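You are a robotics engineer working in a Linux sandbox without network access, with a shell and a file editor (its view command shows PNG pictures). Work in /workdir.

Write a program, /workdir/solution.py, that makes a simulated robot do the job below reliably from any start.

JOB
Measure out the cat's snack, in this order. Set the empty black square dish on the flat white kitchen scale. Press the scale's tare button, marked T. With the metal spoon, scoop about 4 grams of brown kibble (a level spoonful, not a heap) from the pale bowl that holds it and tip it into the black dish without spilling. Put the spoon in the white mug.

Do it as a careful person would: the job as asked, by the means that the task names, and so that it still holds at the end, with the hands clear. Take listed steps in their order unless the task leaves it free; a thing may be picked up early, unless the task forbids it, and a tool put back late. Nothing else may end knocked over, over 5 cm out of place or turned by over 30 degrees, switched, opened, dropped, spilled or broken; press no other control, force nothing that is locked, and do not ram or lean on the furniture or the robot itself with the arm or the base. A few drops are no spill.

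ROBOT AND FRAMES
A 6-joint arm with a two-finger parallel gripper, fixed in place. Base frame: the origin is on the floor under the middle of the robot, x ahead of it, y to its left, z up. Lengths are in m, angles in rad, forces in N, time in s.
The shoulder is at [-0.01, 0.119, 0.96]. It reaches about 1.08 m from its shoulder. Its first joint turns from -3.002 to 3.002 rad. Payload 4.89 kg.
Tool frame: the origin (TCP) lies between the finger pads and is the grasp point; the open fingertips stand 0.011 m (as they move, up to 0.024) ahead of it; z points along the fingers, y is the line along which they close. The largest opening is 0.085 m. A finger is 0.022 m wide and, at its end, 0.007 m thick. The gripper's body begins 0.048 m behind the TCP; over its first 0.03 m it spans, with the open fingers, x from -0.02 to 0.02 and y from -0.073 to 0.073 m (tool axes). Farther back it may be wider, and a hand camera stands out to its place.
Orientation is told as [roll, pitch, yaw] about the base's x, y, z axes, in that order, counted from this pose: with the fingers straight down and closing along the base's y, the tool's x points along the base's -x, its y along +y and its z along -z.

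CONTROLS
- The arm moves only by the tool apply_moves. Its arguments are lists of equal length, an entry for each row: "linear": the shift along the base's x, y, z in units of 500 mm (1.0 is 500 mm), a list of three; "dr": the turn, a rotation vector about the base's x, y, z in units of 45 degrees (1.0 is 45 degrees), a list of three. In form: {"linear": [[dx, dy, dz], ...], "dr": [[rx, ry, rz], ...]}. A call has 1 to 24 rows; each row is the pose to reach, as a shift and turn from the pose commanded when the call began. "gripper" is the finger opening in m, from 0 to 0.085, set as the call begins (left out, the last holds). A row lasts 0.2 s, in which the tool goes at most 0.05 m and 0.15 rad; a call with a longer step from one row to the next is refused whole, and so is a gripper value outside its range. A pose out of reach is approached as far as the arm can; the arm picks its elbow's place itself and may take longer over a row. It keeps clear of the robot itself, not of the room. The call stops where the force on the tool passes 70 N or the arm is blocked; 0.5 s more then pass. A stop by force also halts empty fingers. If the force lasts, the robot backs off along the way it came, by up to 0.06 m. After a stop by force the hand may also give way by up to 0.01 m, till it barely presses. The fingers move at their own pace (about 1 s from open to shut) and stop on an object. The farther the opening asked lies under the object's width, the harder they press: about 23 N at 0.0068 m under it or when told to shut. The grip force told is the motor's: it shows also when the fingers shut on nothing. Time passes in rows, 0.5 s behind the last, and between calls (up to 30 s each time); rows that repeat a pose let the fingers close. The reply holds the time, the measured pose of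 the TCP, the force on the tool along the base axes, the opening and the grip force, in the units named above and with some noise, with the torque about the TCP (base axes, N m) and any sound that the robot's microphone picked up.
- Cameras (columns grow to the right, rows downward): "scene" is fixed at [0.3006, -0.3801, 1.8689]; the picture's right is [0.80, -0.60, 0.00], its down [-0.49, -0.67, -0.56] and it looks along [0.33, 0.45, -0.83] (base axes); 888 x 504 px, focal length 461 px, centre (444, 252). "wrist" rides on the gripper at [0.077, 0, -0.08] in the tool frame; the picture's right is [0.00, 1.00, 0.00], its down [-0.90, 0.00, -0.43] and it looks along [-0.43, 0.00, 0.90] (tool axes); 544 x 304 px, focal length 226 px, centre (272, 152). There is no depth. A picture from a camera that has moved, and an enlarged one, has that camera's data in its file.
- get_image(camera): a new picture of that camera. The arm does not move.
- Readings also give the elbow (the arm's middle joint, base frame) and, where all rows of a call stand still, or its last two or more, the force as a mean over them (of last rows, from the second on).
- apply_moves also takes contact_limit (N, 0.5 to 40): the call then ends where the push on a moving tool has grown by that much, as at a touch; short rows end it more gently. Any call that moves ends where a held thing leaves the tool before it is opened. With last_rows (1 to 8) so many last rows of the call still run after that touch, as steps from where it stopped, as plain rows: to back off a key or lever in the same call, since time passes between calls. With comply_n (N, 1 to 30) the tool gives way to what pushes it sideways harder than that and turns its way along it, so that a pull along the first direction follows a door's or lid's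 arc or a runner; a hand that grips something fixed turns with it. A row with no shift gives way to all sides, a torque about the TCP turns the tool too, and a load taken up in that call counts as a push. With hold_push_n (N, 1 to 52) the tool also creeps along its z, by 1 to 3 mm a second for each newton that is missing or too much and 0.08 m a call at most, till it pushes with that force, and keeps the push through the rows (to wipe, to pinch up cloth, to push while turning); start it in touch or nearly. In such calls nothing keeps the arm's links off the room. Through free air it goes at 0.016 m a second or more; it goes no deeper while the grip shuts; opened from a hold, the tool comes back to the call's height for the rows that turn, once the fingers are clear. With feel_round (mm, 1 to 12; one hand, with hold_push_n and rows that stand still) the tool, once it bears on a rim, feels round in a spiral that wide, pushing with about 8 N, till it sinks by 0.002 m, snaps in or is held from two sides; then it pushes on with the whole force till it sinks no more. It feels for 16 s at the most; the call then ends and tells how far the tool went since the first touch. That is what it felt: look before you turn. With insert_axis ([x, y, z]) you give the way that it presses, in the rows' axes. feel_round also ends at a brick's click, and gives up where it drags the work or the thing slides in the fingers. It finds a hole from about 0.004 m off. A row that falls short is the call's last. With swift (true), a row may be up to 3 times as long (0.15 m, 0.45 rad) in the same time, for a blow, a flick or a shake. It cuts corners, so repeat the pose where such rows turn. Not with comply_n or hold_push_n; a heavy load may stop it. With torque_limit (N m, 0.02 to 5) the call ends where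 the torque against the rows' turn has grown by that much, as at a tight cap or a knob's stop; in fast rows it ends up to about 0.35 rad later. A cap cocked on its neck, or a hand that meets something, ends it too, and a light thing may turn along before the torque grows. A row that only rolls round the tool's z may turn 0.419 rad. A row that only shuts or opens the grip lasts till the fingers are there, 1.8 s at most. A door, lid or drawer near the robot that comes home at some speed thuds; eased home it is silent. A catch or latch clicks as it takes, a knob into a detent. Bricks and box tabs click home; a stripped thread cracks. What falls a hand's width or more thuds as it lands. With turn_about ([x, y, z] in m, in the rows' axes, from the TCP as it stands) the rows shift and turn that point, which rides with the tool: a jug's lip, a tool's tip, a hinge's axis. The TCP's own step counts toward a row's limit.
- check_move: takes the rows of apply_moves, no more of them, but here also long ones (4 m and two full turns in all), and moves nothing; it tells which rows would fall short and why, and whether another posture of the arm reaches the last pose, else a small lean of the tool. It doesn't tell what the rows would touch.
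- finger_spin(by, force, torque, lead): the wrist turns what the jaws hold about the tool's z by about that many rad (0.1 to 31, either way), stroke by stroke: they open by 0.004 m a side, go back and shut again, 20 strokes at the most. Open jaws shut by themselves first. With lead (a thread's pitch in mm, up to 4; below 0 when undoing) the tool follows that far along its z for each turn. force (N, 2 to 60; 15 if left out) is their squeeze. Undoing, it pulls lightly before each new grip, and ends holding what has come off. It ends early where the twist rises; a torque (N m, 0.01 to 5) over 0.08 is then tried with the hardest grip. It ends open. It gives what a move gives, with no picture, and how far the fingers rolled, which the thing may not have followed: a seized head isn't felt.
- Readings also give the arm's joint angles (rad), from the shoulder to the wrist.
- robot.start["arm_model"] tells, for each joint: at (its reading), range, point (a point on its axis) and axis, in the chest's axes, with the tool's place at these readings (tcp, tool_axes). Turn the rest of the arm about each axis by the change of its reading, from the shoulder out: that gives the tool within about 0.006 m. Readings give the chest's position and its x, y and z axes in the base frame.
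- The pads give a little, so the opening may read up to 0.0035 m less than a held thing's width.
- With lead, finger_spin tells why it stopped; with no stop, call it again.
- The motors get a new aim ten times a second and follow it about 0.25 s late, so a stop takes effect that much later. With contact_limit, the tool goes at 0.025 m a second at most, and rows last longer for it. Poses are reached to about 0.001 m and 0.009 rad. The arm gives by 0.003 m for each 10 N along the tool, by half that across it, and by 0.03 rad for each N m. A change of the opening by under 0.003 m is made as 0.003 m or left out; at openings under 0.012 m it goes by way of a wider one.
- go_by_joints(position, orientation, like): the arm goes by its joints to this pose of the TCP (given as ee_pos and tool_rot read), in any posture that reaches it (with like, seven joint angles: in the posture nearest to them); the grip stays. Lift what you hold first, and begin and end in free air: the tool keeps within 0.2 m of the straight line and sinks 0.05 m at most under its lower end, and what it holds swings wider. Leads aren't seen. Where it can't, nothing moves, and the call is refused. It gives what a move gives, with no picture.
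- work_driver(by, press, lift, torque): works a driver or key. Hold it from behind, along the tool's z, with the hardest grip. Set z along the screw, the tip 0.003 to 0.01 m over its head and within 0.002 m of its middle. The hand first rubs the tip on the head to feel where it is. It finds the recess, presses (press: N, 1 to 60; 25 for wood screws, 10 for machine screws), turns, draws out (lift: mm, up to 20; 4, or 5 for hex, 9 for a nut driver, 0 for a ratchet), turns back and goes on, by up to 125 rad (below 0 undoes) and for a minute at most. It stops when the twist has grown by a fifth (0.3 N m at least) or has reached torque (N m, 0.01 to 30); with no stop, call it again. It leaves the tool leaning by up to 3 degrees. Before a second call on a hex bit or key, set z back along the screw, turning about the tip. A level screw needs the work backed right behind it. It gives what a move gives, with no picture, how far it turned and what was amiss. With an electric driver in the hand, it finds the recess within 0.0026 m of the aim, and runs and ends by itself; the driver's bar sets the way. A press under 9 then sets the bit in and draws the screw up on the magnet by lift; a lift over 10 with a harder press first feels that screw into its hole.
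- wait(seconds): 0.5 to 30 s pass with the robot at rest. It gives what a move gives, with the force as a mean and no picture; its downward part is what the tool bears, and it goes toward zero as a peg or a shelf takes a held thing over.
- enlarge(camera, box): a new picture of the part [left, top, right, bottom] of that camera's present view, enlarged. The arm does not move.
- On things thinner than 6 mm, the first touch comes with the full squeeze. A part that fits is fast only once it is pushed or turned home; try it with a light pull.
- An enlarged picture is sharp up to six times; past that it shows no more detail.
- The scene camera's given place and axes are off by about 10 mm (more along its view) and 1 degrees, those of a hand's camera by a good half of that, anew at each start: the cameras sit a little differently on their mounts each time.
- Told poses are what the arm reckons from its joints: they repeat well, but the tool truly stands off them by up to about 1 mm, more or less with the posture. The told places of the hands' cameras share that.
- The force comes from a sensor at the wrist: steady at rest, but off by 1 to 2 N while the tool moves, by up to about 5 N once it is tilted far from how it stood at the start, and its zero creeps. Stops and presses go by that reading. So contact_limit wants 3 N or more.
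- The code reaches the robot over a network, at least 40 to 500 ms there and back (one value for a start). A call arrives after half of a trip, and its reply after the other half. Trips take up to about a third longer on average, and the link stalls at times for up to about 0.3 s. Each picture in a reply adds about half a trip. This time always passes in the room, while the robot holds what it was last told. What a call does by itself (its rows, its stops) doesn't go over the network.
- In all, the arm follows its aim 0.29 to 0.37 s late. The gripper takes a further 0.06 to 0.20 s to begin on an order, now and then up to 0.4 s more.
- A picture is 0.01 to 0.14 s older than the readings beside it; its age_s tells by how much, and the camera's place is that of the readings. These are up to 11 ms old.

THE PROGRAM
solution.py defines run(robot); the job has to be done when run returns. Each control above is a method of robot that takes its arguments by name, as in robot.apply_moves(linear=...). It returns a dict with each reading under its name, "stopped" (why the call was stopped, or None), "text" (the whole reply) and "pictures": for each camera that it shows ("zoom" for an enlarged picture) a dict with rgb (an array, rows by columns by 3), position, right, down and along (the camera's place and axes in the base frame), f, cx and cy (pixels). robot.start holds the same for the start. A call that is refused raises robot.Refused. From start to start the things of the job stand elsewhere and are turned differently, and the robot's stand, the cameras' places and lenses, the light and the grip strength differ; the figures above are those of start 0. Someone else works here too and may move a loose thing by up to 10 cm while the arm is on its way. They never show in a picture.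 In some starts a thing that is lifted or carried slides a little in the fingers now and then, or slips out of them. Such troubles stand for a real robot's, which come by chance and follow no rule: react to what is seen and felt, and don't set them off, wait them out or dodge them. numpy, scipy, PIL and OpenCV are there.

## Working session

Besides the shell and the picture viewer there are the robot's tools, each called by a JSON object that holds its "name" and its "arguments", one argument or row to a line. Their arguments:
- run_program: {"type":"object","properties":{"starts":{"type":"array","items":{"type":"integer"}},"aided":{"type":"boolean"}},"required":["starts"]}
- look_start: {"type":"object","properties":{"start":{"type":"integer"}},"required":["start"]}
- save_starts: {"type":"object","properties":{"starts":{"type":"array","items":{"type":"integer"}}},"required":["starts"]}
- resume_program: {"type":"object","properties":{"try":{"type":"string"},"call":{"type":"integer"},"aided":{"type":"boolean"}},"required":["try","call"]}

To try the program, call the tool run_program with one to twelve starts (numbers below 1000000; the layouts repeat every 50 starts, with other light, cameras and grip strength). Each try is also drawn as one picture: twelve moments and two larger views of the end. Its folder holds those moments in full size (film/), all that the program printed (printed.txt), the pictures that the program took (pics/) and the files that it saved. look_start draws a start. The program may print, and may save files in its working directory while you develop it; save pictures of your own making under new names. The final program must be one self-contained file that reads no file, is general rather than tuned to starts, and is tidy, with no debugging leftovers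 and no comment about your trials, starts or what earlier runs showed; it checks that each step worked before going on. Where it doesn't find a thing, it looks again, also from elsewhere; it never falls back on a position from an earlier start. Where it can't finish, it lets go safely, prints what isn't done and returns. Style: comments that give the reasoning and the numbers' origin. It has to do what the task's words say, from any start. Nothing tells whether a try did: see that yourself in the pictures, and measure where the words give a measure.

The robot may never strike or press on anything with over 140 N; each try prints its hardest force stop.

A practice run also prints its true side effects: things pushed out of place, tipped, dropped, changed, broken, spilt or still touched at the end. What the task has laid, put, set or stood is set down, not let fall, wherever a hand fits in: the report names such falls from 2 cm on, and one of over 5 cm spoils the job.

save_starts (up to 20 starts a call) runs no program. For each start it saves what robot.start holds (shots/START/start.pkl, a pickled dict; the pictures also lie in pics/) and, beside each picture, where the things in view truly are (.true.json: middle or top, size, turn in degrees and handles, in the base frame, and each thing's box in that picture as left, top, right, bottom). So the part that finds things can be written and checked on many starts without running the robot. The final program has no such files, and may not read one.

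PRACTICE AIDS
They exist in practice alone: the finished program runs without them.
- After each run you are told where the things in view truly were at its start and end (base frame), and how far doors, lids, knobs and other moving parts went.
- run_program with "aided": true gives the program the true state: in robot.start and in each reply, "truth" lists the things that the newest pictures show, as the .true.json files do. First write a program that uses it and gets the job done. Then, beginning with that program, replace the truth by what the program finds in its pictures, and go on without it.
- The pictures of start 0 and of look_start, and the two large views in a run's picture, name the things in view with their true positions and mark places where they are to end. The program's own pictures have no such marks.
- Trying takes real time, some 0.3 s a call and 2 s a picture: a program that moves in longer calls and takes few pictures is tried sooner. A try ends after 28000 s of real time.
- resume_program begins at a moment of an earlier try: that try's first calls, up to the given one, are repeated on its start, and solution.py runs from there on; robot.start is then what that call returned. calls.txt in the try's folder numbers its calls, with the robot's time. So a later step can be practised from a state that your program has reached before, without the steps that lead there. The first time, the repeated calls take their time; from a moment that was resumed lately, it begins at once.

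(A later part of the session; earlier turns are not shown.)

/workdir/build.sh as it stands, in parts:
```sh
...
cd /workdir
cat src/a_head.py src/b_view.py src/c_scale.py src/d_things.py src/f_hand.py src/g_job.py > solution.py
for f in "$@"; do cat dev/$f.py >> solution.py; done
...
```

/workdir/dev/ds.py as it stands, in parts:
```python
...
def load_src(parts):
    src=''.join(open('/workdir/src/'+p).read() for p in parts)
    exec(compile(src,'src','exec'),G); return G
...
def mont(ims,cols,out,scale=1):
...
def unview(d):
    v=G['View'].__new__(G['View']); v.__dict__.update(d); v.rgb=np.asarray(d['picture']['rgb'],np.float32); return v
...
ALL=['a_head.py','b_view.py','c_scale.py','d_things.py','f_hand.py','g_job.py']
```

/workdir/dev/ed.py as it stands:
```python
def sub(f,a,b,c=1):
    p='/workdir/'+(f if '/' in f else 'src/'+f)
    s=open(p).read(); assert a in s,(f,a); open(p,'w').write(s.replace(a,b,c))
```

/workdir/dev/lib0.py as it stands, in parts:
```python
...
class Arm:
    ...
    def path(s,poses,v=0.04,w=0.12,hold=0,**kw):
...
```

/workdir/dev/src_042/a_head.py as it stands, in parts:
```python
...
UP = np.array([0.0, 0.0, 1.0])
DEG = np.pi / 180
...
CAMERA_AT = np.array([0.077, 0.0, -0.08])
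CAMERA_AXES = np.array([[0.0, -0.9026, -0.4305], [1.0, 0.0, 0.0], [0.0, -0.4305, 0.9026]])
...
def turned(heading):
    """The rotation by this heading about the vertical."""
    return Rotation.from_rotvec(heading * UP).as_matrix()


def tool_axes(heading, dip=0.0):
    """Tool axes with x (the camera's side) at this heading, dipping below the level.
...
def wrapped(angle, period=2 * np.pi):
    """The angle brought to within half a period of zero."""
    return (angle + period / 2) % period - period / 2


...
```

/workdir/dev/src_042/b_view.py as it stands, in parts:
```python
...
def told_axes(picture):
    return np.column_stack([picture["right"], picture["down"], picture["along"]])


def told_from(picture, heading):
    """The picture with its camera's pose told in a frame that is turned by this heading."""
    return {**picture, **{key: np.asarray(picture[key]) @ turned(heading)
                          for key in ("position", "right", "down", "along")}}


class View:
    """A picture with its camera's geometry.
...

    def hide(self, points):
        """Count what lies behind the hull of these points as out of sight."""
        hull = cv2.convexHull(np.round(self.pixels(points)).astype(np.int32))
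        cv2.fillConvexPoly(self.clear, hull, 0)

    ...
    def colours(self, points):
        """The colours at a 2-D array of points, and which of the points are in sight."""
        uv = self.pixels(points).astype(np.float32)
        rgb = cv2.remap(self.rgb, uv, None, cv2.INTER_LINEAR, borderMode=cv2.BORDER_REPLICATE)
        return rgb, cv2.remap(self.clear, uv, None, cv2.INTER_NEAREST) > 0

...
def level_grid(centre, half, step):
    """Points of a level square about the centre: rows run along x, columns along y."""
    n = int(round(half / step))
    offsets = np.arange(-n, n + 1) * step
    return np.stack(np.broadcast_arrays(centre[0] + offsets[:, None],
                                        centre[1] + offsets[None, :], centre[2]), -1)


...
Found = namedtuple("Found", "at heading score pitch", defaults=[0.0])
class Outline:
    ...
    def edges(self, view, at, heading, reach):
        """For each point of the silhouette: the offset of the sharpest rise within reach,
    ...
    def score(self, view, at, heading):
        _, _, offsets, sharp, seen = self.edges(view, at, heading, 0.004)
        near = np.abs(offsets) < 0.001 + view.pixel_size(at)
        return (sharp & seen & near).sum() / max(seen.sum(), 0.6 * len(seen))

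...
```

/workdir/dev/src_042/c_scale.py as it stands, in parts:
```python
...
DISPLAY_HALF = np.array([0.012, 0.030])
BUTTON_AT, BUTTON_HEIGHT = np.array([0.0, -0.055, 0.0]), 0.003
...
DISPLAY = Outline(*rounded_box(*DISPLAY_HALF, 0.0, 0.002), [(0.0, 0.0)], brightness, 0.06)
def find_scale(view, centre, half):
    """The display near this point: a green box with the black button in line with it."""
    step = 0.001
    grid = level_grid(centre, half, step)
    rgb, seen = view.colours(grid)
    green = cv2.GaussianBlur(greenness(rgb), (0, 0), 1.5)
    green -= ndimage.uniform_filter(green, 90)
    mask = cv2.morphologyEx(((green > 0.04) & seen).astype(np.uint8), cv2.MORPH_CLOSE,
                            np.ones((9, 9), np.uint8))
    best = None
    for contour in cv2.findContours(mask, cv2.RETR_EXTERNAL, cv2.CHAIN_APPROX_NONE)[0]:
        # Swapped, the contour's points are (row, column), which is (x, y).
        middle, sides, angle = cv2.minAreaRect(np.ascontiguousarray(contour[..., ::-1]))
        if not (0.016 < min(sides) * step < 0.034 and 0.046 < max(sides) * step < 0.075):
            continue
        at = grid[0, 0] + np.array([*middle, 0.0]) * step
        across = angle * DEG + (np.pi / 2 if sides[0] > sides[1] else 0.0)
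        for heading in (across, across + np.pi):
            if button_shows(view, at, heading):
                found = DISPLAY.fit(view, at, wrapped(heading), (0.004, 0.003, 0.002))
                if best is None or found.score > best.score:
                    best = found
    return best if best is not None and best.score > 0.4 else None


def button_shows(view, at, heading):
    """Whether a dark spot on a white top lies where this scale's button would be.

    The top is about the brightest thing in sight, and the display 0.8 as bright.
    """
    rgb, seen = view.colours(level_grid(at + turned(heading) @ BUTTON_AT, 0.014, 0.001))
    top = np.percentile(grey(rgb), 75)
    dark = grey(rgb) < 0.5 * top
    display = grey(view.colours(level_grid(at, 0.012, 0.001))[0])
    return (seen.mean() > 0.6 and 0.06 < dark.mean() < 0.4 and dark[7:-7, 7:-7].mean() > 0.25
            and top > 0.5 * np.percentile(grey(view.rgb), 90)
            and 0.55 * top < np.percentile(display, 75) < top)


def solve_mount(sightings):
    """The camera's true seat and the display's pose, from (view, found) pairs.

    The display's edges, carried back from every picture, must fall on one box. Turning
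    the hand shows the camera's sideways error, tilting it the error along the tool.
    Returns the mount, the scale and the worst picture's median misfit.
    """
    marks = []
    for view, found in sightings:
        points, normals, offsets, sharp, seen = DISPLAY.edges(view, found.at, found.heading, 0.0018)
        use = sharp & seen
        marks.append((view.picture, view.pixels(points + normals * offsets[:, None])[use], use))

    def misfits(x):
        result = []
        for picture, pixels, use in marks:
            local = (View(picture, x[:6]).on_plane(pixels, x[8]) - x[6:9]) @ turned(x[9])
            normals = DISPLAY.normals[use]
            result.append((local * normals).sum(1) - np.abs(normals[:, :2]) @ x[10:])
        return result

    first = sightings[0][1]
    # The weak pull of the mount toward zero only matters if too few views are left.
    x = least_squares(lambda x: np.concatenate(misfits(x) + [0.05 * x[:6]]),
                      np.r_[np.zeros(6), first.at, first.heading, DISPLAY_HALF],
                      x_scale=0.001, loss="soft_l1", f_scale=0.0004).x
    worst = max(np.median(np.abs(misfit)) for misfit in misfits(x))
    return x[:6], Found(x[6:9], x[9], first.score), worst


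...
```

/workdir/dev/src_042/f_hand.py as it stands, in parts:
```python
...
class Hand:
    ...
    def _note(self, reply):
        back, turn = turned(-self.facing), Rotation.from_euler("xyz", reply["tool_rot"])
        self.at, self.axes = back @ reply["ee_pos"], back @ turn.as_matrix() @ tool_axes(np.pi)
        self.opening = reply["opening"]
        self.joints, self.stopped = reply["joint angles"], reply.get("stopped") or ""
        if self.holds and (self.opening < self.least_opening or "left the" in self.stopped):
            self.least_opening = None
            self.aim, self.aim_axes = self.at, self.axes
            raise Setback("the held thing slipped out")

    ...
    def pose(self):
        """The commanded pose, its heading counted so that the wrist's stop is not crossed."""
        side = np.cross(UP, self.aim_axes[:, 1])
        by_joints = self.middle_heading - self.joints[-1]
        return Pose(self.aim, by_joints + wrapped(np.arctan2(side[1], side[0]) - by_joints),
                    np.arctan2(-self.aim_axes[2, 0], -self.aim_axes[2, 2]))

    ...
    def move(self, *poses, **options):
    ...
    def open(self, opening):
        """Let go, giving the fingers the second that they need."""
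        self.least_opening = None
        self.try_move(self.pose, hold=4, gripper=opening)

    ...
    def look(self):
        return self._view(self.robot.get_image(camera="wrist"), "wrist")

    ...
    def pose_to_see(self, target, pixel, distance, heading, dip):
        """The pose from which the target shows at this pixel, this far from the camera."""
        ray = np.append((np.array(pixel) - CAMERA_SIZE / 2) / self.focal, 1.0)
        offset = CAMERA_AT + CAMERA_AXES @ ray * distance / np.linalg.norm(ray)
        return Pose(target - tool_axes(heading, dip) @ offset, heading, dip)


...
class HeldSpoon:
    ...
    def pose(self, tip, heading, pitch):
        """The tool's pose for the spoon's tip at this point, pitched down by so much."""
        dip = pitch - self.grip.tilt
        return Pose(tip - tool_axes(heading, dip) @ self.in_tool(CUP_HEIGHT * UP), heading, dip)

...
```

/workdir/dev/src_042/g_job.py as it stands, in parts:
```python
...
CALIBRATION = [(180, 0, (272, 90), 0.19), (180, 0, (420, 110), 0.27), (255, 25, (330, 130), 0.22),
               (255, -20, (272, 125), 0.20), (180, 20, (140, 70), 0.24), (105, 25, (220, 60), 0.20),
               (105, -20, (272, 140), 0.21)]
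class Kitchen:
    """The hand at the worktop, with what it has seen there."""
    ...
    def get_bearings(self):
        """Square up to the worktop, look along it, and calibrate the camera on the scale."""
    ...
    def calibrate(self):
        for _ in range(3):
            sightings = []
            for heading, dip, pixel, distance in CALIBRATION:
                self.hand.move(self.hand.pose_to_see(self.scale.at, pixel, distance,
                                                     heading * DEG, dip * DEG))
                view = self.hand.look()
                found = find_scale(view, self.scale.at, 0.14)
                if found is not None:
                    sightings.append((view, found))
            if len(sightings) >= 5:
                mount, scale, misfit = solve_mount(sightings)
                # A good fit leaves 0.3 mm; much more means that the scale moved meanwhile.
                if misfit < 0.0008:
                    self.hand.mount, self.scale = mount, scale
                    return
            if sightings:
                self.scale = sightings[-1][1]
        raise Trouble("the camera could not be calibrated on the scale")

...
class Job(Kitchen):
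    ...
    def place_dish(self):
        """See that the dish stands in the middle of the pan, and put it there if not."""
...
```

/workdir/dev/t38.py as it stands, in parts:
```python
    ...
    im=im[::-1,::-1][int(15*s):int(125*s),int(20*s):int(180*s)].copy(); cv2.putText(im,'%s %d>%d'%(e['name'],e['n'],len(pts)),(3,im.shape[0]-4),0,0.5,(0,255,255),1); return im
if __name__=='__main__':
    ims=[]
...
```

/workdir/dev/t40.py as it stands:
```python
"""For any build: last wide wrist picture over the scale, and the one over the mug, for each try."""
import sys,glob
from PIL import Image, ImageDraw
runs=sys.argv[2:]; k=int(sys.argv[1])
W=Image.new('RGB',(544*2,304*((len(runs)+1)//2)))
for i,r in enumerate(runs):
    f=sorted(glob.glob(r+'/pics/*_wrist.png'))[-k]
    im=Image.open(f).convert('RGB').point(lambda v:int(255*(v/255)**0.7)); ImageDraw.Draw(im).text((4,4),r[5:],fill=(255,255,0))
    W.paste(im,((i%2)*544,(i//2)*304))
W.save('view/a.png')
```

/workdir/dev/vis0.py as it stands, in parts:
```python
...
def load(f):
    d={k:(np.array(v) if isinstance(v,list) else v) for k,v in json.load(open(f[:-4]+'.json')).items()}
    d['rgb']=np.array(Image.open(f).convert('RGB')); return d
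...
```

View /workdir/view/a.png

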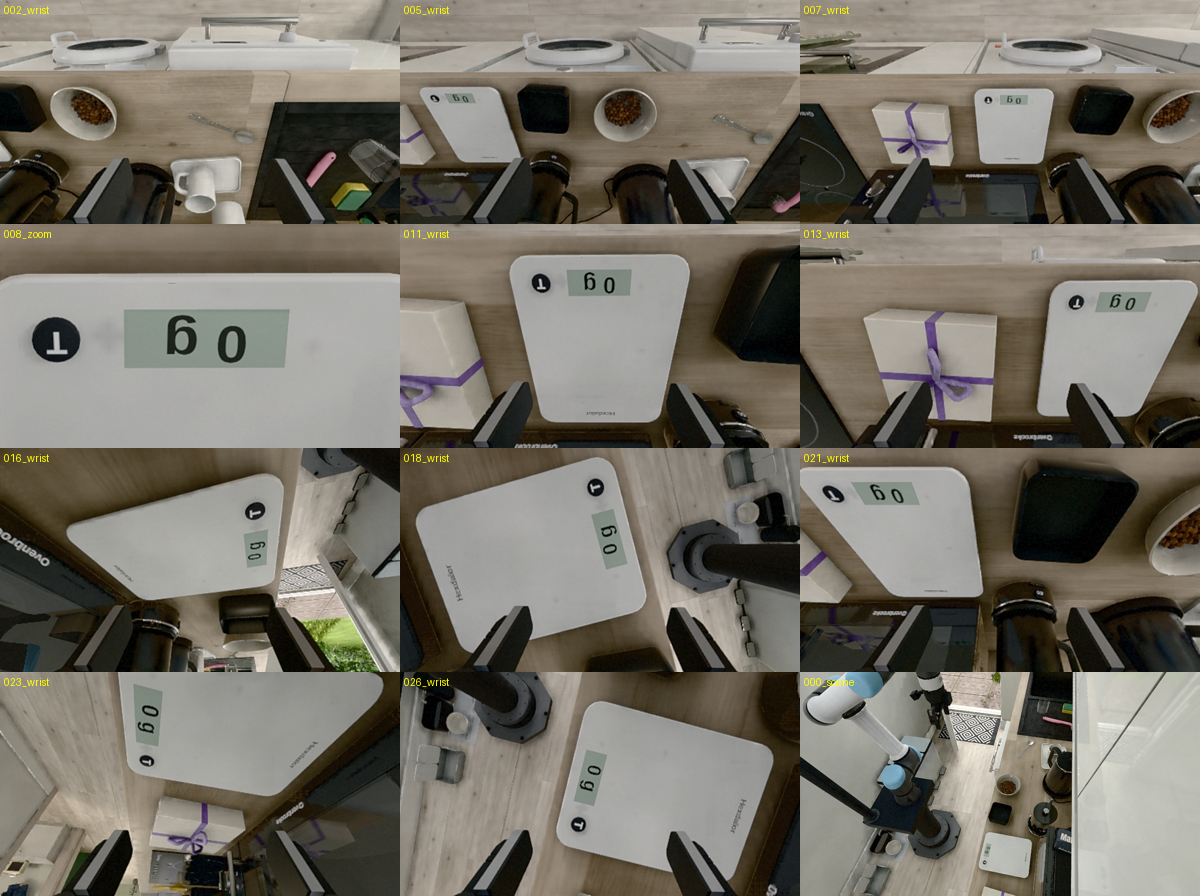

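```bash
cd /workdir && cat > dev/replay.py <<'E'
"""Replay a plain try's saved pictures through the source, with an ideal arm."""
import sys,glob,json,re; sys.path.insert(0,'dev')
from ds import *
from PIL import Image
g=load_src(ALL); globals().update(g)
def pic(f):
    d={k:(np.array(v) if isinstance(v,list) else v) for k,v in json.load(open(f[:-4]+'.json')).items()}
    d['rgb']=np.asarray(Image.open(f).convert('RGB')); return d
class Fake:
    class Refused(Exception): pass
    def __init__(s,run):
        s.files=sorted(glob.glob(run+'/pics/*.png'))[2:]
        w=pic(run+'/pics/000_wrist.png'); s.axes=told_axes(w)@CAMERA_AXES.T; s.at=w['position']-s.axes@CAMERA_AT
        s.op=0.085; s.h=np.pi; s.n=0
        s.start=dict(s.reply(),pictures=dict(wrist=w,scene=pic(run+'/pics/000_scene.png')))
    def reply(s,stopped=None):
        side=np.cross(UP,s.axes[:,1]); s.h+=wrapped(np.arctan2(side[1],side[0])-s.h)
        return {'ee_pos':s.at.copy(),'tool_rot':Rotation.from_matrix(s.axes@tool_axes(np.pi).T).as_euler('xyz'),'opening':s.op,'joint angles':[0.2,0,0,0,0,0,np.pi+0.2-s.h],'stopped':stopped}
    def apply_moves(s,linear,dr,gripper=None,**k):
        s.n+=1
        s.at=s.at+0.5*np.array(linear[-1]); s.axes=Rotation.from_rotvec(np.array(dr[-1])*45*DEG).as_matrix()@s.axes
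        if gripper is not None: s.op=max(gripper,0.003)
        print(s.n,'move',s.at.round(3),round(s.h/DEG),gripper,k); return s.reply()
    def get_image(s,camera):
        s.n+=1; f=s.files.pop(0); p=pic(f); print(s.n,f[-13:],(p['position']-told_axes(p)@CAMERA_AXES.T@CAMERA_AT).round(3)); return dict(pictures={camera:p})
    def enlarge(s,camera,box): return s.get_image('zoom')
if __name__=='__main__':
    r=Fake(sys.argv[1]); job=Job(r); job.get_bearings()
    print('facing',job.hand.facing/DEG,job.scale,job.hand.mount,job.last_seen)
    job.place_dish()
E
python dev/replay.py runs/042_start41 2>&1 | head -60
```

```text
1 move [0.545 0.342 1.19 ] 180 0.085 {}
2 002_wrist.png [0.544 0.343 1.19 ]
3 move [0.541 0.042 1.19 ] 179 0.085 {}
4 005_wrist.png [0.54  0.043 1.19 ]
5 move [ 0.536 -0.287  1.19 ] 179 0.085 {}
6 007_wrist.png [ 0.536 -0.288  1.19 ]
7 /008_zoom.png [ 0.536 -0.288  1.19 ]
8 move [ 0.667 -0.26   1.025] 179 None {}
9 011_wrist.png [ 0.667 -0.259  1.025]
10 move [ 0.64  -0.405  1.057] 179 None {}
11 013_wrist.png [ 0.64  -0.405  1.058]
12 move [ 0.663 -0.319  1.029] 179 None {}
13 016_wrist.png [ 0.663 -0.319  1.029]
14 move [ 0.637 -0.211  1.016] 254 None {}
15 018_wrist.png [ 0.637 -0.211  1.017]
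16 move [ 0.634 -0.144  1.059] 254 None {}
17 021_wrist.png [ 0.634 -0.143  1.059]
18 move [ 0.667 -0.259  1.05 ] 179 None {}
19 023_wrist.png [ 0.666 -0.259  1.05 ]
20 move [ 0.633 -0.294  1.026] 104 None {}
21 026_wrist.png [ 0.633 -0.294  1.026]
facing -0.095494710459975 Found(at=array([0.60980159, 0.10879013, 0.92836611]), heading=np.float64(0.010969829634074914), score=np.float64(0.6071428571428571), pitch=0.0) [ 0.00029182 -0.0056187   0.01148291 -0.00248144 -0.00278884 -0.0087639 ] {'dish': [array([ 0.63723325, -0.07460985,  0.91036611]), array([ 0.63718011, -0.076355  ,  0.91036611])], 'bowl': [], 'spoon': [array([0.70821767, 0.39916186, 0.91036611])], 'mug': [array([0.8761929 , 0.34185504, 0.91036611])]}
22 move [ 0.671 -0.076  1.07 ] 104 0.085 {}
23 029_wrist.png [ 0.671 -0.075  1.07 ]
24 move [0.7   0.108 1.074] 180 0.085 {}
25 031_wrist.png [0.7   0.108 1.074]
26 move [0.682 0.094 1.07 ] 180 0.085 {}
27 034_wrist.png [0.681 0.095 1.07 ]
28 move [ 0.589 -0.072  0.993] 180 0.026 {}
29 037_wrist.png [ 0.589 -0.072  0.994]
30 move [ 0.589 -0.072  0.948] 265 None {'contact_limit': 4}
31 move [ 0.589 -0.072  0.948] 265 0.0 {}
32 move [ 0.589 -0.072  1.003] 265 None {}
33 move [0.665 0.108 1.003] 265 None {}
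34 044_wrist.png [0.664 0.109 1.003]
35 move [0.665 0.108 1.003] 271 None {}
36 move [0.665 0.108 0.955] 271 None {'contact_limit': 3}
37 move [0.665 0.108 0.943] 271 None {'contact_limit': 3}
Traceback (most recent call last):
  File "/workdir/dev/replay.py", line 30, in <module>
    job.place_dish()
    ~~~~~~~~~~~~~~^^
  File "src", line 1183, in place_dish
  File "src", line 1227, in carry_dish
Setback: the dish met nothing to stand on
```

```bash
cd /workdir && cat > dev/t41.py <<'E'
import sys; sys.path.insert(0,'dev')
import replay; from replay import *
import builtins
S=[]
sm=g['solve_mount']
def spy(s): S.extend(s); r=sm(s); return r
g['solve_mount']=spy
p0=builtins.print; builtins.print=lambda *a,**k:None
r=Fake(sys.argv[1]); job=Job(r); job.get_bearings(); builtins.print=p0
ims=[]
for v,f in S:
    pts,n,off,sharp,seen=DISPLAY.edges(v,f.at,f.heading,0.0018)
    use=sharp&seen
    side=np.round(np.arctan2(DISPLAY.normals[:,1],DISPLAY.normals[:,0])/(np.pi/2)).astype(int)%4
    print(f.at.round(4),round(f.heading/DEG,1),round(f.score,2),[(int(use[side==k].sum()),round(1e3*np.median(off[side==k]),1)) for k in range(4)])
    grid=level_grid(f.at,0.045,0.0003); im=v.colours(grid)[0].copy()
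    for p,u in zip(pts+n*off[:,None],use):
        q=(p-grid[0,0])/0.0003; cv2.circle(im,(int(q[1]),int(q[0])),2,(0,255,0) if u else (255,0,0),-1)
    ims.append(im)
mont(ims,4,'a')
print(sm(S))
E
python dev/t41.py runs/042_start41
```

```text
[ 0.6202 -0.2551  0.918 ] 4.9 0.61 [(28, np.float64(0.8)), (0, np.float64(-0.9)), (24, np.float64(0.6)), (12, np.float64(0.1))]
[ 0.6223 -0.2367  0.918 ] 0.2 0.5 [(30, np.float64(2.9)), (0, np.float64(0.3)), (30, np.float64(0.0)), (12, np.float64(0.0))]
[ 0.6112 -0.2357  0.918 ] 5.4 0.61 [(26, np.float64(0.9)), (0, np.float64(-0.1)), (24, np.float64(0.9)), (12, np.float64(-0.0))]
[ 0.6162 -0.2511  0.918 ] 3.8 0.62 [(30, np.float64(0.9)), (0, np.float64(0.4)), (30, np.float64(0.8)), (12, np.float64(0.1))]
[ 0.6215 -0.2687  0.918 ] 3.7 0.61 [(30, np.float64(0.7)), (0, np.float64(-1.3)), (30, np.float64(0.9)), (12, np.float64(-0.0))]
[ 0.6124 -0.2636  0.918 ] 4.8 0.62 [(27, np.float64(0.8)), (0, np.float64(-0.2)), (28, np.float64(0.8)), (12, np.float64(-0.1))]
[ 0.6175 -0.2603  0.918 ] 3.7 0.64 [(30, np.float64(0.8)), (0, np.float64(-1.2)), (30, np.float64(0.8)), (12, np.float64(-0.2))]
(array([ 0.00029182, -0.0056187 ,  0.01148291, -0.00248144, -0.00278884,
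       -0.0087639 ]), Found(at=array([0.60842699, 0.11623196, 0.92836611]), heading=np.float64(0.023187134398046556), score=np.float64(0.6071428571428571), pitch=0.0), np.float64(0.00020309867923786439))
```

View /workdir/view/a.png

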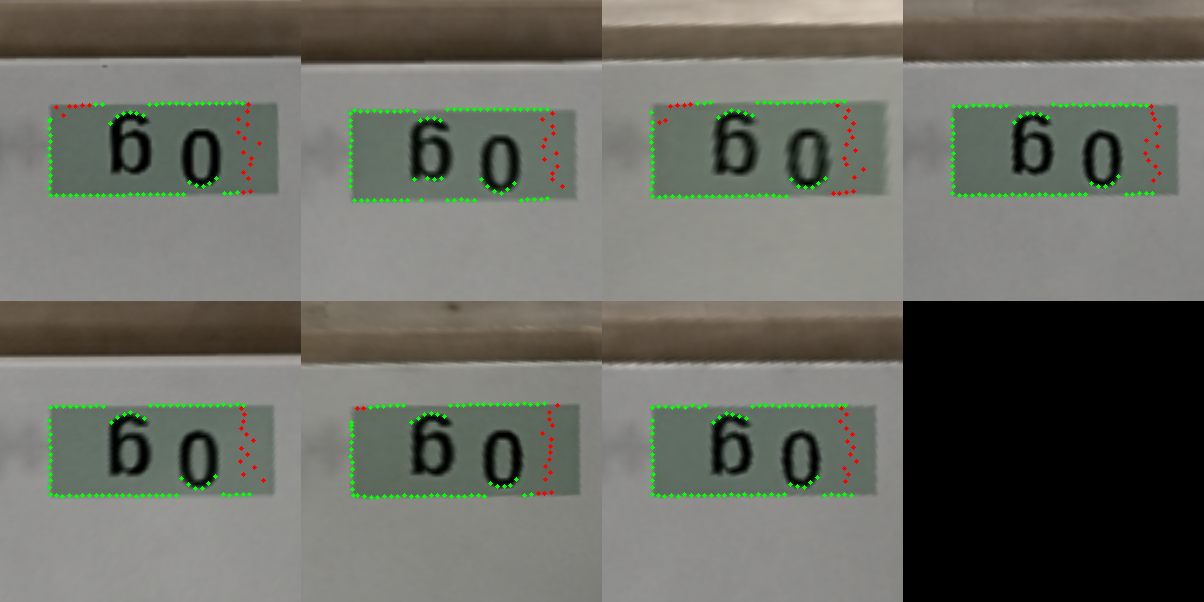

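```bash
cd /workdir && python dev/t40.py 1 runs/042_start4[02-9] && cp view/a.png view/b.png && python dev/t40.py 3 runs/042_start4[02-9]
```

```text
(no output)
```

View /workdir/view/a.png

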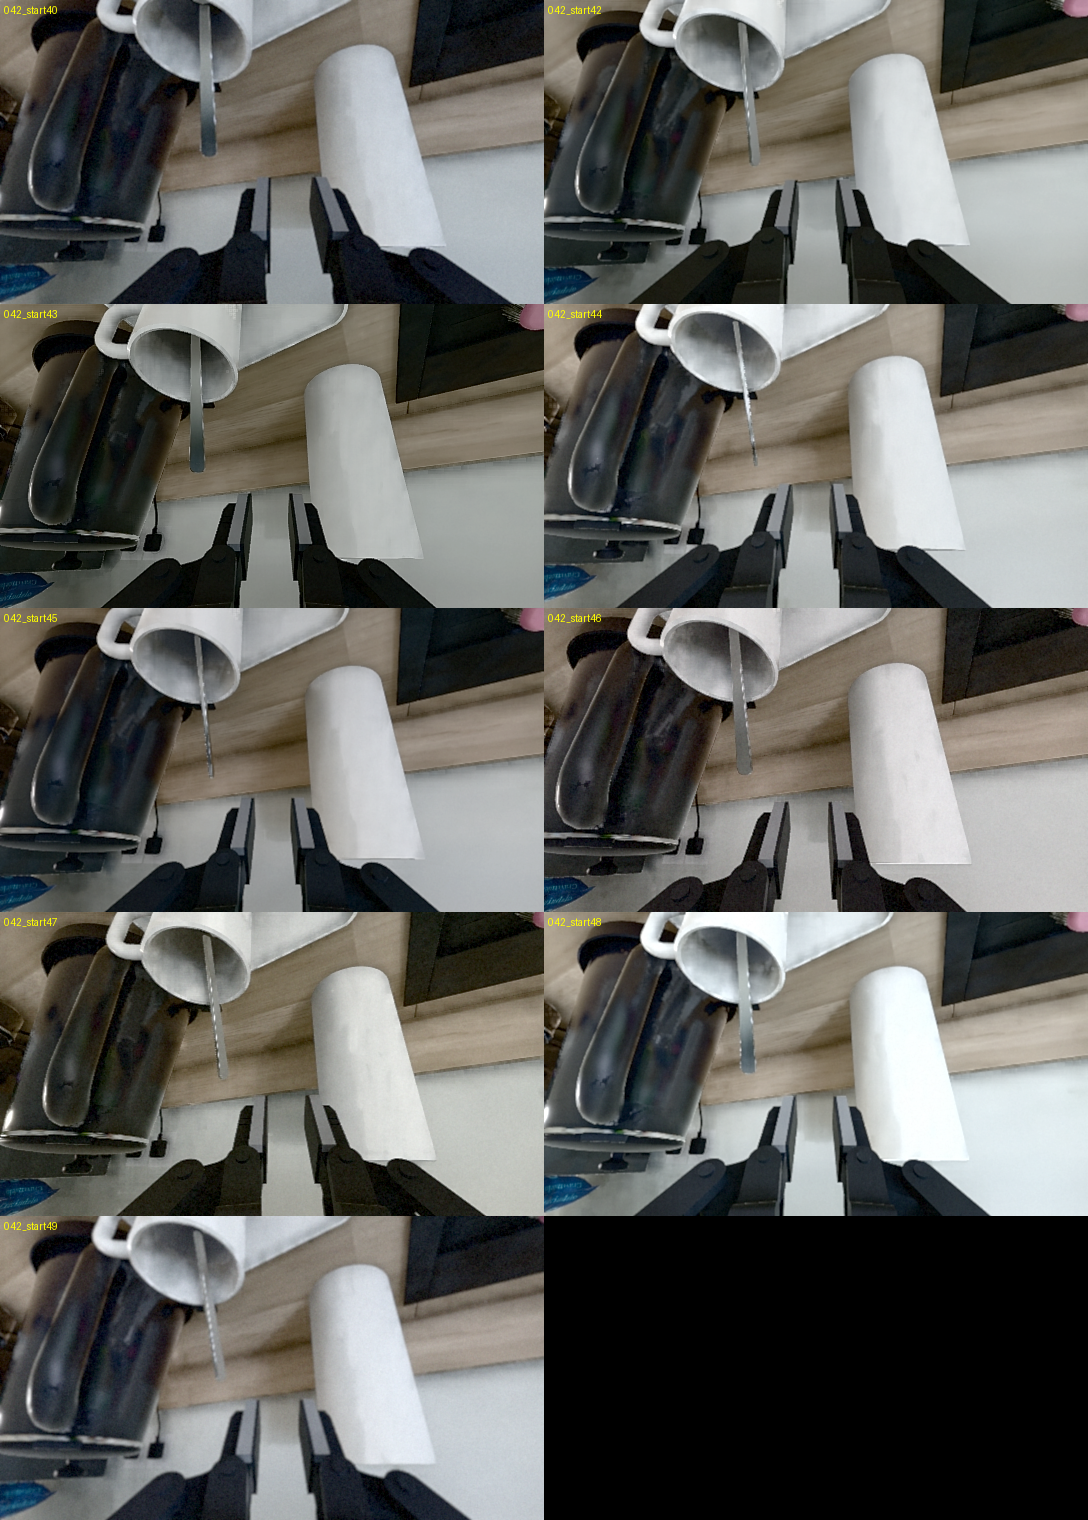

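View /workdir/view/b.png

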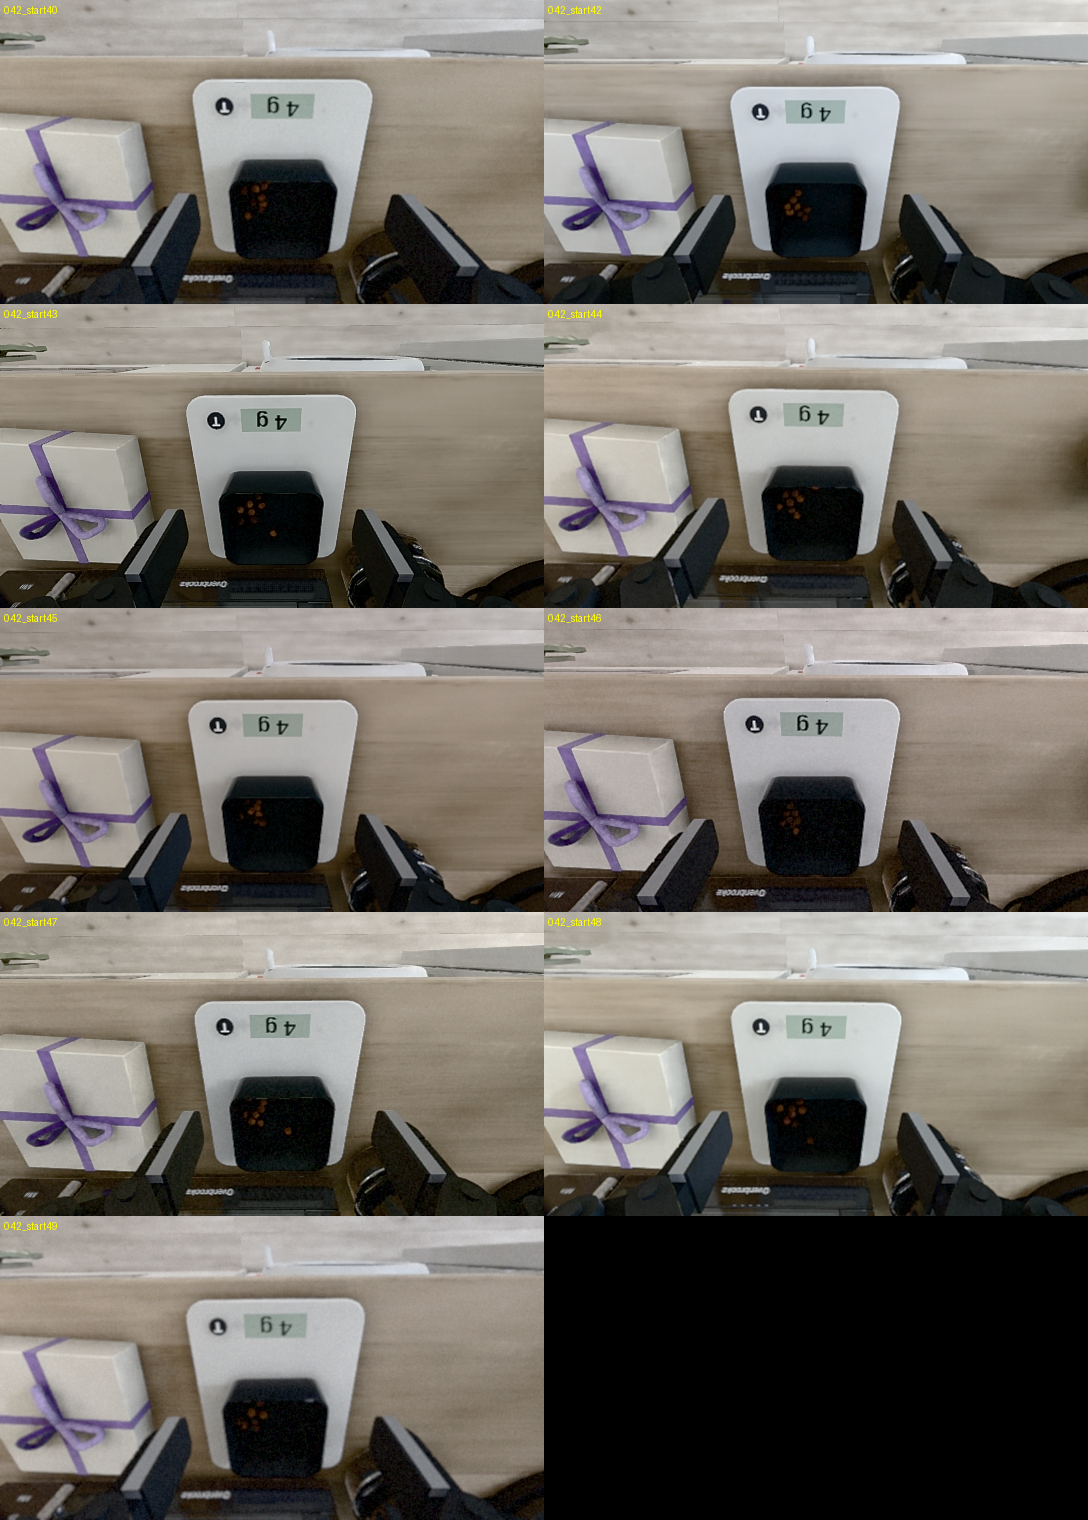

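```bash
cd /workdir && cat > dev/t42.py <<'E'
"""Collect the calibration pictures of every try (via the replay) for offline tests."""
import sys; sys.path.insert(0,'dev')
import builtins
from replay import *
from multiprocessing import Pool
class Stop(Exception): pass
def one(run):
    got={}
    def cal(self):
        got['facing']=self.hand.facing; got['guess']=tuple(self.scale); got['views']=[]
        for heading,dip,pixel,distance in CALIBRATION:
            self.hand.move(self.hand.pose_to_see(self.scale.at,pixel,distance,heading*DEG,dip*DEG))
            want=self.hand.at.copy(); v=self.hand.look()
            if np.linalg.norm(self.hand.at-want)>0.012: raise ValueError('other sequence')
            got['views'].append(dict(v.__dict__,rgb=None))
        raise Stop
    Kitchen.calibrate=cal
    builtins.print=lambda *a,**k:None
    try: Job(Fake(run)).get_bearings()
    except Stop: return run,got
    except Exception as e: return run,repr(e)[:60]
if __name__=='__main__':
    runs=[r for r in sorted(glob.glob('runs/0[1-4]*')) if int(r[5:8])>=15 and os.path.exists(r+'/pics/000_wrist.png')]
    with Pool(4) as p: out=p.map(one,runs)
    good={r:g_ for r,g_ in out if isinstance(g_,dict)}
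    print(len(runs),len(good),[(r[5:],e) for r,e in out if not isinstance(e,dict)][:30])
    pickle.dump(good,open('dev/cal.pkl','wb'))
E
nproc; time python dev/t42.py
```

```text
2
110 68 [('015_start1', "IndexError('pop from empty list')"), ('015_start16', "IndexError('pop from empty list')"), ('015_start7', "IndexError('pop from empty list')"), ('016_start1', "ValueError('other sequence')"), ('016_start16', "ValueError('other sequence')"), ('017_start1', "ValueError('other sequence')"), ('017_start2', "ValueError('other sequence')"), ('017_start3', "ValueError('other sequence')"), ('018_start1', "ValueError('other sequence')"), ('019_start1', "ValueError('other sequence')"), ('020_start16', "ValueError('other sequence')"), ('020_start2', "ValueError('other sequence')"), ('020_start3', "ValueError('other sequence')"), ('020_start5', "ValueError('other sequence')"), ('020_start6', "ValueError('other sequence')"), ('021_start1', "ValueError('other sequence')"), ('021_start2', "ValueError('other sequence')"), ('021_start3', "ValueError('other sequence')"), ('021_start7', "ValueError('other sequence')"), ('022_start1', "ValueError('other sequence')"), ('022_start3', "ValueError('other sequence')"), ('022_start4', "IndexError('pop from empty list')"), ('022_start7', "ValueError('other sequence')"), ('023_start0', "ValueError('other sequence')"), ('023_start10', "ValueError('other sequence')"), ('023_start11', "ValueError('other sequence')"), ('023_start12', "ValueError('other sequence')"), ('023_start13', "ValueError('other sequence')"), ('023_start14', "ValueError('other sequence')"), ('023_start16', "ValueError('other sequence')")]
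real	0m14.518s
user	0m23.591s
sys	0m3.833s
```

```bash
cd /workdir && python - <<'E'
import sys; sys.path.insert(0,'dev')
from ed import sub
sub('src/b_view.py','''    def hide(self, points):
        """Count what''','''    def remounted(self, mount):
        """The same picture, with another correction of the camera's pose."""
        other = View(self.picture, mount)
        other.clear = self.clear
        return other

    def hide(self, points):
        """Count what''')
sub('src/c_scale.py','''    Returns the mount, the scale and the worst picture's median misfit.
    """
''','''    """
''')
sub('src/c_scale.py','''    # The weak pull of the mount toward zero only matters if too few views are left.
    x = least_squares(lambda x: np.concatenate(misfits(x) + [0.05 * x[:6]]),
                      np.r_[np.zeros(6), first.at, first.heading, DISPLAY_HALF],
                      x_scale=0.001, loss="soft_l1", f_scale=0.0004).x
    worst = max(np.median(np.abs(misfit)) for misfit in misfits(x))
    return x[:6], Found(x[6:9], x[9], first.score), worst
''','''    # The weak pulls on the mount and on the box's size only matter if views or sides are missing.
    x = least_squares(lambda x: np.concatenate(misfits(x) + [0.05 * x[:6], x[10:] - DISPLAY_HALF]),
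                      np.r_[np.zeros(6), first.at, first.heading, DISPLAY_HALF],
                      x_scale=0.001, loss="soft_l1", f_scale=0.0004).x
    return x[:6], first._replace(at=x[6:9], heading=x[9])
''')
E
cat > dev/t43.py <<'E'
import sys; sys.path.insert(0,'dev')
from ds import *
g=load_src(ALL); globals().update(g)
from multiprocessing import Pool
D=pickle.load(open('dev/cal.pkl','rb'))
extra=float(sys.argv[1]); dz=float(sys.argv[2])
def one(item):
    run,d=item; guess=Found(*d['guess']); views=[unview(v) for v in d['views']]
    rng=np.random.default_rng(abs(hash(run[5:]))%1000)
    if extra:
        e=rng.normal(0,1,6)*extra*np.array([.004,.004,.007,.007,.007,.007]); nv=[]
        for v in views:
            w=View(v.picture,e); p=dict(v.picture,position=w.origin,right=w.axes[:,0],down=w.axes[:,1],along=w.axes[:,2])
            w=View(p,np.zeros(6)); w.clear=v.clear; nv.append(w)
        views=nv
    s=[(v,f) for v in views for f in [find_scale(v,guess.at+dz*UP,0.14)] if f is not None]
    if len(s)<5: return run,len(s),None
    m1,s1=solve_mount(s)
    s=[(v.remounted(m1),s1) for v,_ in s]
    m2,s2=solve_mount(s)
    sc=[DISPLAY.score(v.remounted(m2),s2.at,s2.heading) for v,_ in s]
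    def err(f):
        p=turned(d['facing'])@f.at
        if abs(d['facing'])>0.3: p=turned(-np.pi/4)@p; t=np.array([0.564,-0.31])
        else: t=np.array([0.514,-0.26])
        return np.r_[wrapped(p[:2]-t,0.05),p[2]-0.928]*1e3
    return run,len(s),(err(s1),err(s2),m2,min(sc),np.median(sc),(s2.heading+d['facing'])/DEG)
with Pool(2) as p: out=p.map(one,list(D.items()))
E1=np.array([o[2][0] for o in out if o[2]]); E2=np.array([o[2][1] for o in out if o[2]])
print('too few:',[(o[0][5:],o[1]) for o in out if not o[2]])
print('n views',np.bincount([o[1] for o in out]))
for E in (E1,E2): print('mean',E.mean(0).round(2),'sd',E.std(0).round(2),'max',np.abs(E-E.mean(0)).max(0).round(2))
print('min score',np.sort([round(o[2][3],2) for o in out if o[2]])[:15], 'median', np.median([o[2][4] for o in out if o[2]]))
print('mount sd',np.std([o[2][2] for o in out if o[2]],0).round(4))
for o in out:
    if o[2] and ('start41' in o[0] or np.abs(o[2][1]-E2.mean(0)).max()>1.5): print(o[0][5:],o[1],o[2][0].round(1),o[2][1].round(1),round(o[2][3],2),round(o[2][5],1))
E
time python dev/t43.py 0 0
```

```text
too few: []
n views [ 0  0  0  0  0  0  0 68]
mean [-0.04  0.08  0.61] sd [0.52 0.49 0.39] max [1.06 1.4  0.98]
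mean [-0.05  0.09  0.63] sd [0.52 0.49 0.38] max [1.11 1.38 0.94]
min score [0.86 0.86 0.86 0.86 0.87 0.87 0.87 0.87 0.87 0.87 0.87 0.88 0.88 0.88
 0.88] median 0.8928571428571429
mount sd [0.0039 0.003  0.0069 0.0052 0.0044 0.0062]
042_start41 7 [-0.6  0.1  0.4] [-0.6  0.   0.3] 0.86 0.1
real	0m14.193s
user	0m24.505s
sys	0m2.054s
```

```bash
cd /workdir && for a in "1.5 0" "0 -0.015" "0 0.035" "2 -0.005"; do echo "== $a"; python dev/t43.py $a; done
```

```text
== 1.5 0
too few: []
n views [ 0  0  0  0  0  0  2 66]
mean [-0.04  0.09  0.65] sd [0.51 0.5  0.57] max [1.1  1.39 3.22]
mean [-0.05  0.09  0.64] sd [0.52 0.49 0.39] max [1.11 1.37 0.97]
min score [0.86 0.86 0.86 0.87 0.87 0.87 0.87 0.87 0.87 0.87 0.87 0.87 0.88 0.88
 0.88] median 0.8928571428571429
mount sd [0.0071 0.006  0.0125 0.0125 0.0114 0.0102]
042_start41 6 [-0.1 -0.4  3.9] [-0.6  0.1  0.6] 0.88 0.2
== 0 -0.015
too few: []
n views [ 0  0  0  0  0  2  6 60]
mean [-0.07  0.01  0.51] sd [0.56 0.69 0.96] max [1.61 3.4  6.39]
mean [-0.04  0.02  0.64] sd [0.51 0.66 0.42] max [1.11 3.62 1.3 ]
min score [0.52 0.86 0.86 0.87 0.87 0.87 0.87 0.87 0.87 0.87 0.87 0.87 0.87 0.88
 0.88] median 0.8928571428571429
mount sd [0.0039 0.0031 0.0069 0.0054 0.0043 0.0063]
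041_start129 7 [-0.1 -3.4  0.3] [ 0.2 -3.6  1.9] 0.52 0.3
042_start41 6 [-0.8  0.3 -1. ] [-0.6  0.1  0.5] 0.88 0.2
== 0 0.035
too few: [('025_start16', 1), ('025_start17', 2), ('025_start18', 2), ('025_start19', 0), ('025_start20', 1), ('025_start21', 0), ('025_start66', 0), ('028_start20', 1), ('028_start4', 3), ('029_start22', 1), ('029_start23', 1), ('030_start25', 3), ('030_start26', 0), ('030_start27', 2), ('031_start18', 4), ('031_start21', 0), ('031_start27', 1), ('031_start3', 4), ('032_start29', 4), ('032_start52', 1), ('032_start64', 3), ('032_start66', 1), ('032_start67', 4), ('032_start75', 0), ('033_start30', 2), ('033_start31', 1), ('033_start34', 2), ('033_start36', 4), ('033_start37', 1), ('033_start38', 3), ('033_start39', 2), ('035_start133', 1), ('035_start183', 4), ('035_start33', 4), ('035_start83', 0), ('039_start133', 3), ('039_start183', 4), ('039_start283', 1), ('039_start86', 4), ('039_start88', 2), ('039_start89', 2), ('041_start117', 4), ('041_start129', 2), ('041_start130', 4), ('041_start136', 0), ('041_start138', 2), ('041_start183', 4), ('041_start383', 3), ('042_start42', 1), ('042_start43', 2), ('042_start44', 3), ('042_start47', 4), ('042_start48', 3)]
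n views [ 8 13 11  8 13  6  7  2]
mean [-0.3  -1.29  2.01] sd [0.56 6.04 4.77] max [ 1.62 22.57 17.78]
mean [-0.31 -1.29  2.03] sd [0.54 6.02 4.95] max [ 1.53 22.48 18.45]
min score [0.05 0.87 0.88 0.88 0.88 0.88 0.88 0.88 0.88 0.88 0.88 0.89 0.89 0.89
 0.89] median 0.8928571428571429
mount sd [0.012  0.0029 0.0191 0.0541 0.1057 0.0489]
025_start3 6 [0.3 0.4 0.8] [0.2 0.5 0.8] 0.88 0.2
029_start24 6 [-0.5  0.8 -0.3] [-0.5  0.8 -0.3] 0.88 0.1
032_start28 5 [-0.5  0.4  0.5] [-0.5  0.1  0.5] 0.88 0.1
032_start76 6 [-0.5  0.2  1.2] [-0.6  0.2  1.1] 0.88 0.1
033_start35 5 [0.2 0.3 1.7] [0.1 0.3 0.9] 0.88 0.2
035_start233 6 [-0.7 -0.1  0.1] [-0.7 -0.1  0.2] 0.89 45.2
039_start81 6 [-0.2  1.   0.7] [-0.2  1.   0.4] 0.89 0.2
041_start102 5 [0.1 0.7 1.3] [0.2 0.6 1.4] 0.89 0.3
042_start41 7 [ -1.9 -23.9  19.8] [ -1.8 -23.8  20.5] 0.05 -6.2
042_start46 7 [-0.5  0.2  0.4] [-0.5  0.3  0.4] 0.87 0.1
042_start49 5 [-0.   0.7  0.9] [-0.   0.8  0.7] 0.89 0.1
== 2 -0.005
too few: [('032_start52', 0), ('032_start67', 4), ('041_start383', 1), ('042_start46', 1), ('042_start47', 0)]
n views [ 2  2  0  0  1  2  4 57]
mean [-0.06  0.09  0.6 ] sd [0.53 0.52 0.51] max [1.13 1.35 2.11]
mean [-0.04  0.08  0.63] sd [0.52 0.51 0.39] max [1.11 1.38 0.94]
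min score [0.86 0.86 0.87 0.87 0.87 0.87 0.87 0.87 0.87 0.87 0.87 0.87 0.87 0.88
 0.88] median 0.8928571428571429
mount sd [0.0096 0.0089 0.0145 0.015  0.0146 0.0142]
042_start41 7 [-1.1  0.1 -0.3] [-0.6  0.   0.3] 0.86 0.2
```

```bash
cd /workdir && python - <<'E'
import sys; sys.path.insert(0,'dev')
from ed import sub
sub('src/c_scale.py','''        for heading in (across, across + np.pi):
            if button_shows(view, at, heading):
''','''        # While its height is only a guess, the whole scale may show larger or smaller.
        to_button = BUTTON_AT * max(sides) * step / (2 * DISPLAY_HALF[1])
        for heading in (across, across + np.pi):
            if button_shows(view, at, at + turned(heading) @ to_button):
''')
sub('src/c_scale.py','''def button_shows(view, at, heading):''','''def button_shows(view, at, button):''')
sub('src/c_scale.py','''level_grid(at + turned(heading) @ BUTTON_AT, 0.014, 0.001)''','''level_grid(button, 0.014, 0.001)''')
sub('src/g_job.py','''                mount, scale, misfit = solve_mount(sightings)
                # A good fit leaves 0.3 mm; much more means that the scale moved meanwhile.
                if misfit < 0.0008:
''','''                # With the camera's seat still unknown, the outlines may have missed a side
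                # of the display. Drawn anew from the first solution, they find all four.
                mount, scale = solve_mount(sightings)
                mount, scale = solve_mount([(v.remounted(mount), scale) for v, _ in sightings])
                # Each picture has to bear the result out: 0.88 of the outline does in a good
                # one (the digits take the rest), and far less if the scale moved meanwhile.
                if all(DISPLAY.score(view.remounted(mount), scale.at, scale.heading) > 0.7
                       for view, _ in sightings):
''')
E
for a in "0 0" "0 -0.015" "0 0.035" "2 -0.005"; do echo "== $a"; python dev/t43.py $a | cut -c1-400; done
```

```text
== 0 0
too few: []
n views [ 0  0  0  0  0  0  0 68]
mean [-0.04  0.08  0.61] sd [0.52 0.49 0.39] max [1.06 1.4  0.98]
mean [-0.05  0.09  0.63] sd [0.52 0.49 0.38] max [1.11 1.38 0.94]
min score [0.86 0.86 0.86 0.86 0.87 0.87 0.87 0.87 0.87 0.87 0.87 0.88 0.88 0.88
 0.88] median 0.8928571428571429
mount sd [0.0039 0.003  0.0069 0.0052 0.0044 0.0062]
042_start41 7 [-0.6  0.1  0.4] [-0.6  0.   0.3] 0.86 0.1
== 0 -0.015
too few: []
n views [ 0  0  0  0  0  2  8 58]
mean [-0.07  0.    0.5 ] sd [0.56 0.68 0.95] max [1.6  3.39 6.38]
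mean [-0.04  0.02  0.66] sd [0.51 0.66 0.42] max [1.11 3.63 1.29]
min score [0.52 0.86 0.86 0.87 0.87 0.87 0.87 0.87 0.87 0.87 0.87 0.87 0.87 0.88
 0.88] median 0.8928571428571429
mount sd [0.0039 0.003  0.0069 0.0054 0.0043 0.0063]
041_start129 7 [-0.1 -3.4  0.3] [ 0.2 -3.6  1.9] 0.52 0.3
042_start41 6 [-0.8  0.3 -1. ] [-0.6  0.1  0.5] 0.88 0.2
== 0 0.035
too few: [('025_start16', 2), ('025_start17', 2), ('025_start18', 2), ('025_start19', 0), ('025_start20', 1), ('025_start21', 0), ('025_start66', 0), ('028_start20', 1), ('029_start22', 1), ('029_start23', 1), ('030_start25', 3), ('030_start26', 0), ('030_start27', 3), ('031_start18', 4), ('031_start21', 0), ('031_start27', 1), ('031_start3', 4), ('032_start29', 4), ('032_start52', 1), ('032_start
n views [ 8 11 11  8 14  7  7  2]
mean [-0.16  0.33  0.76] sd [0.41 0.34 0.48] max [0.72 0.68 1.01]
mean [-0.18  0.32  0.72] sd [0.4  0.36 0.44] max [0.7  0.69 1.02]
min score [0.87 0.87 0.88 0.88 0.88 0.88 0.88 0.88 0.88 0.88 0.88 0.89 0.89 0.89
 0.89] median 0.8928571428571429
mount sd [0.0043 0.0027 0.0046 0.0044 0.0045 0.0072]
042_start41 7 [-0.6 -0.   0.4] [-0.6  0.   0.3] 0.87 0.1
== 2 -0.005
too few: [('032_start76', 4), ('035_start233', 2), ('042_start46', 2)]
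n views [ 0  0  2  0  1  1  3 61]
mean [-0.04  0.01  0.7 ] sd [0.54 0.72 0.97] max [1.54 4.14 6.81]
mean [-0.02  0.06  0.66] sd [0.51 0.55 0.49] max [1.12 1.88 2.57]
min score [0.55 0.86 0.86 0.87 0.87 0.87 0.87 0.87 0.87 0.87 0.88 0.88 0.88 0.88
 0.88] median 0.8928571428571429
mount sd [0.0088 0.007  0.0129 0.0144 0.0143 0.015 ]
042_start41 7 [-0.7 -4.1  1.5] [-0.2 -1.8  3.2] 0.55 0.4
```

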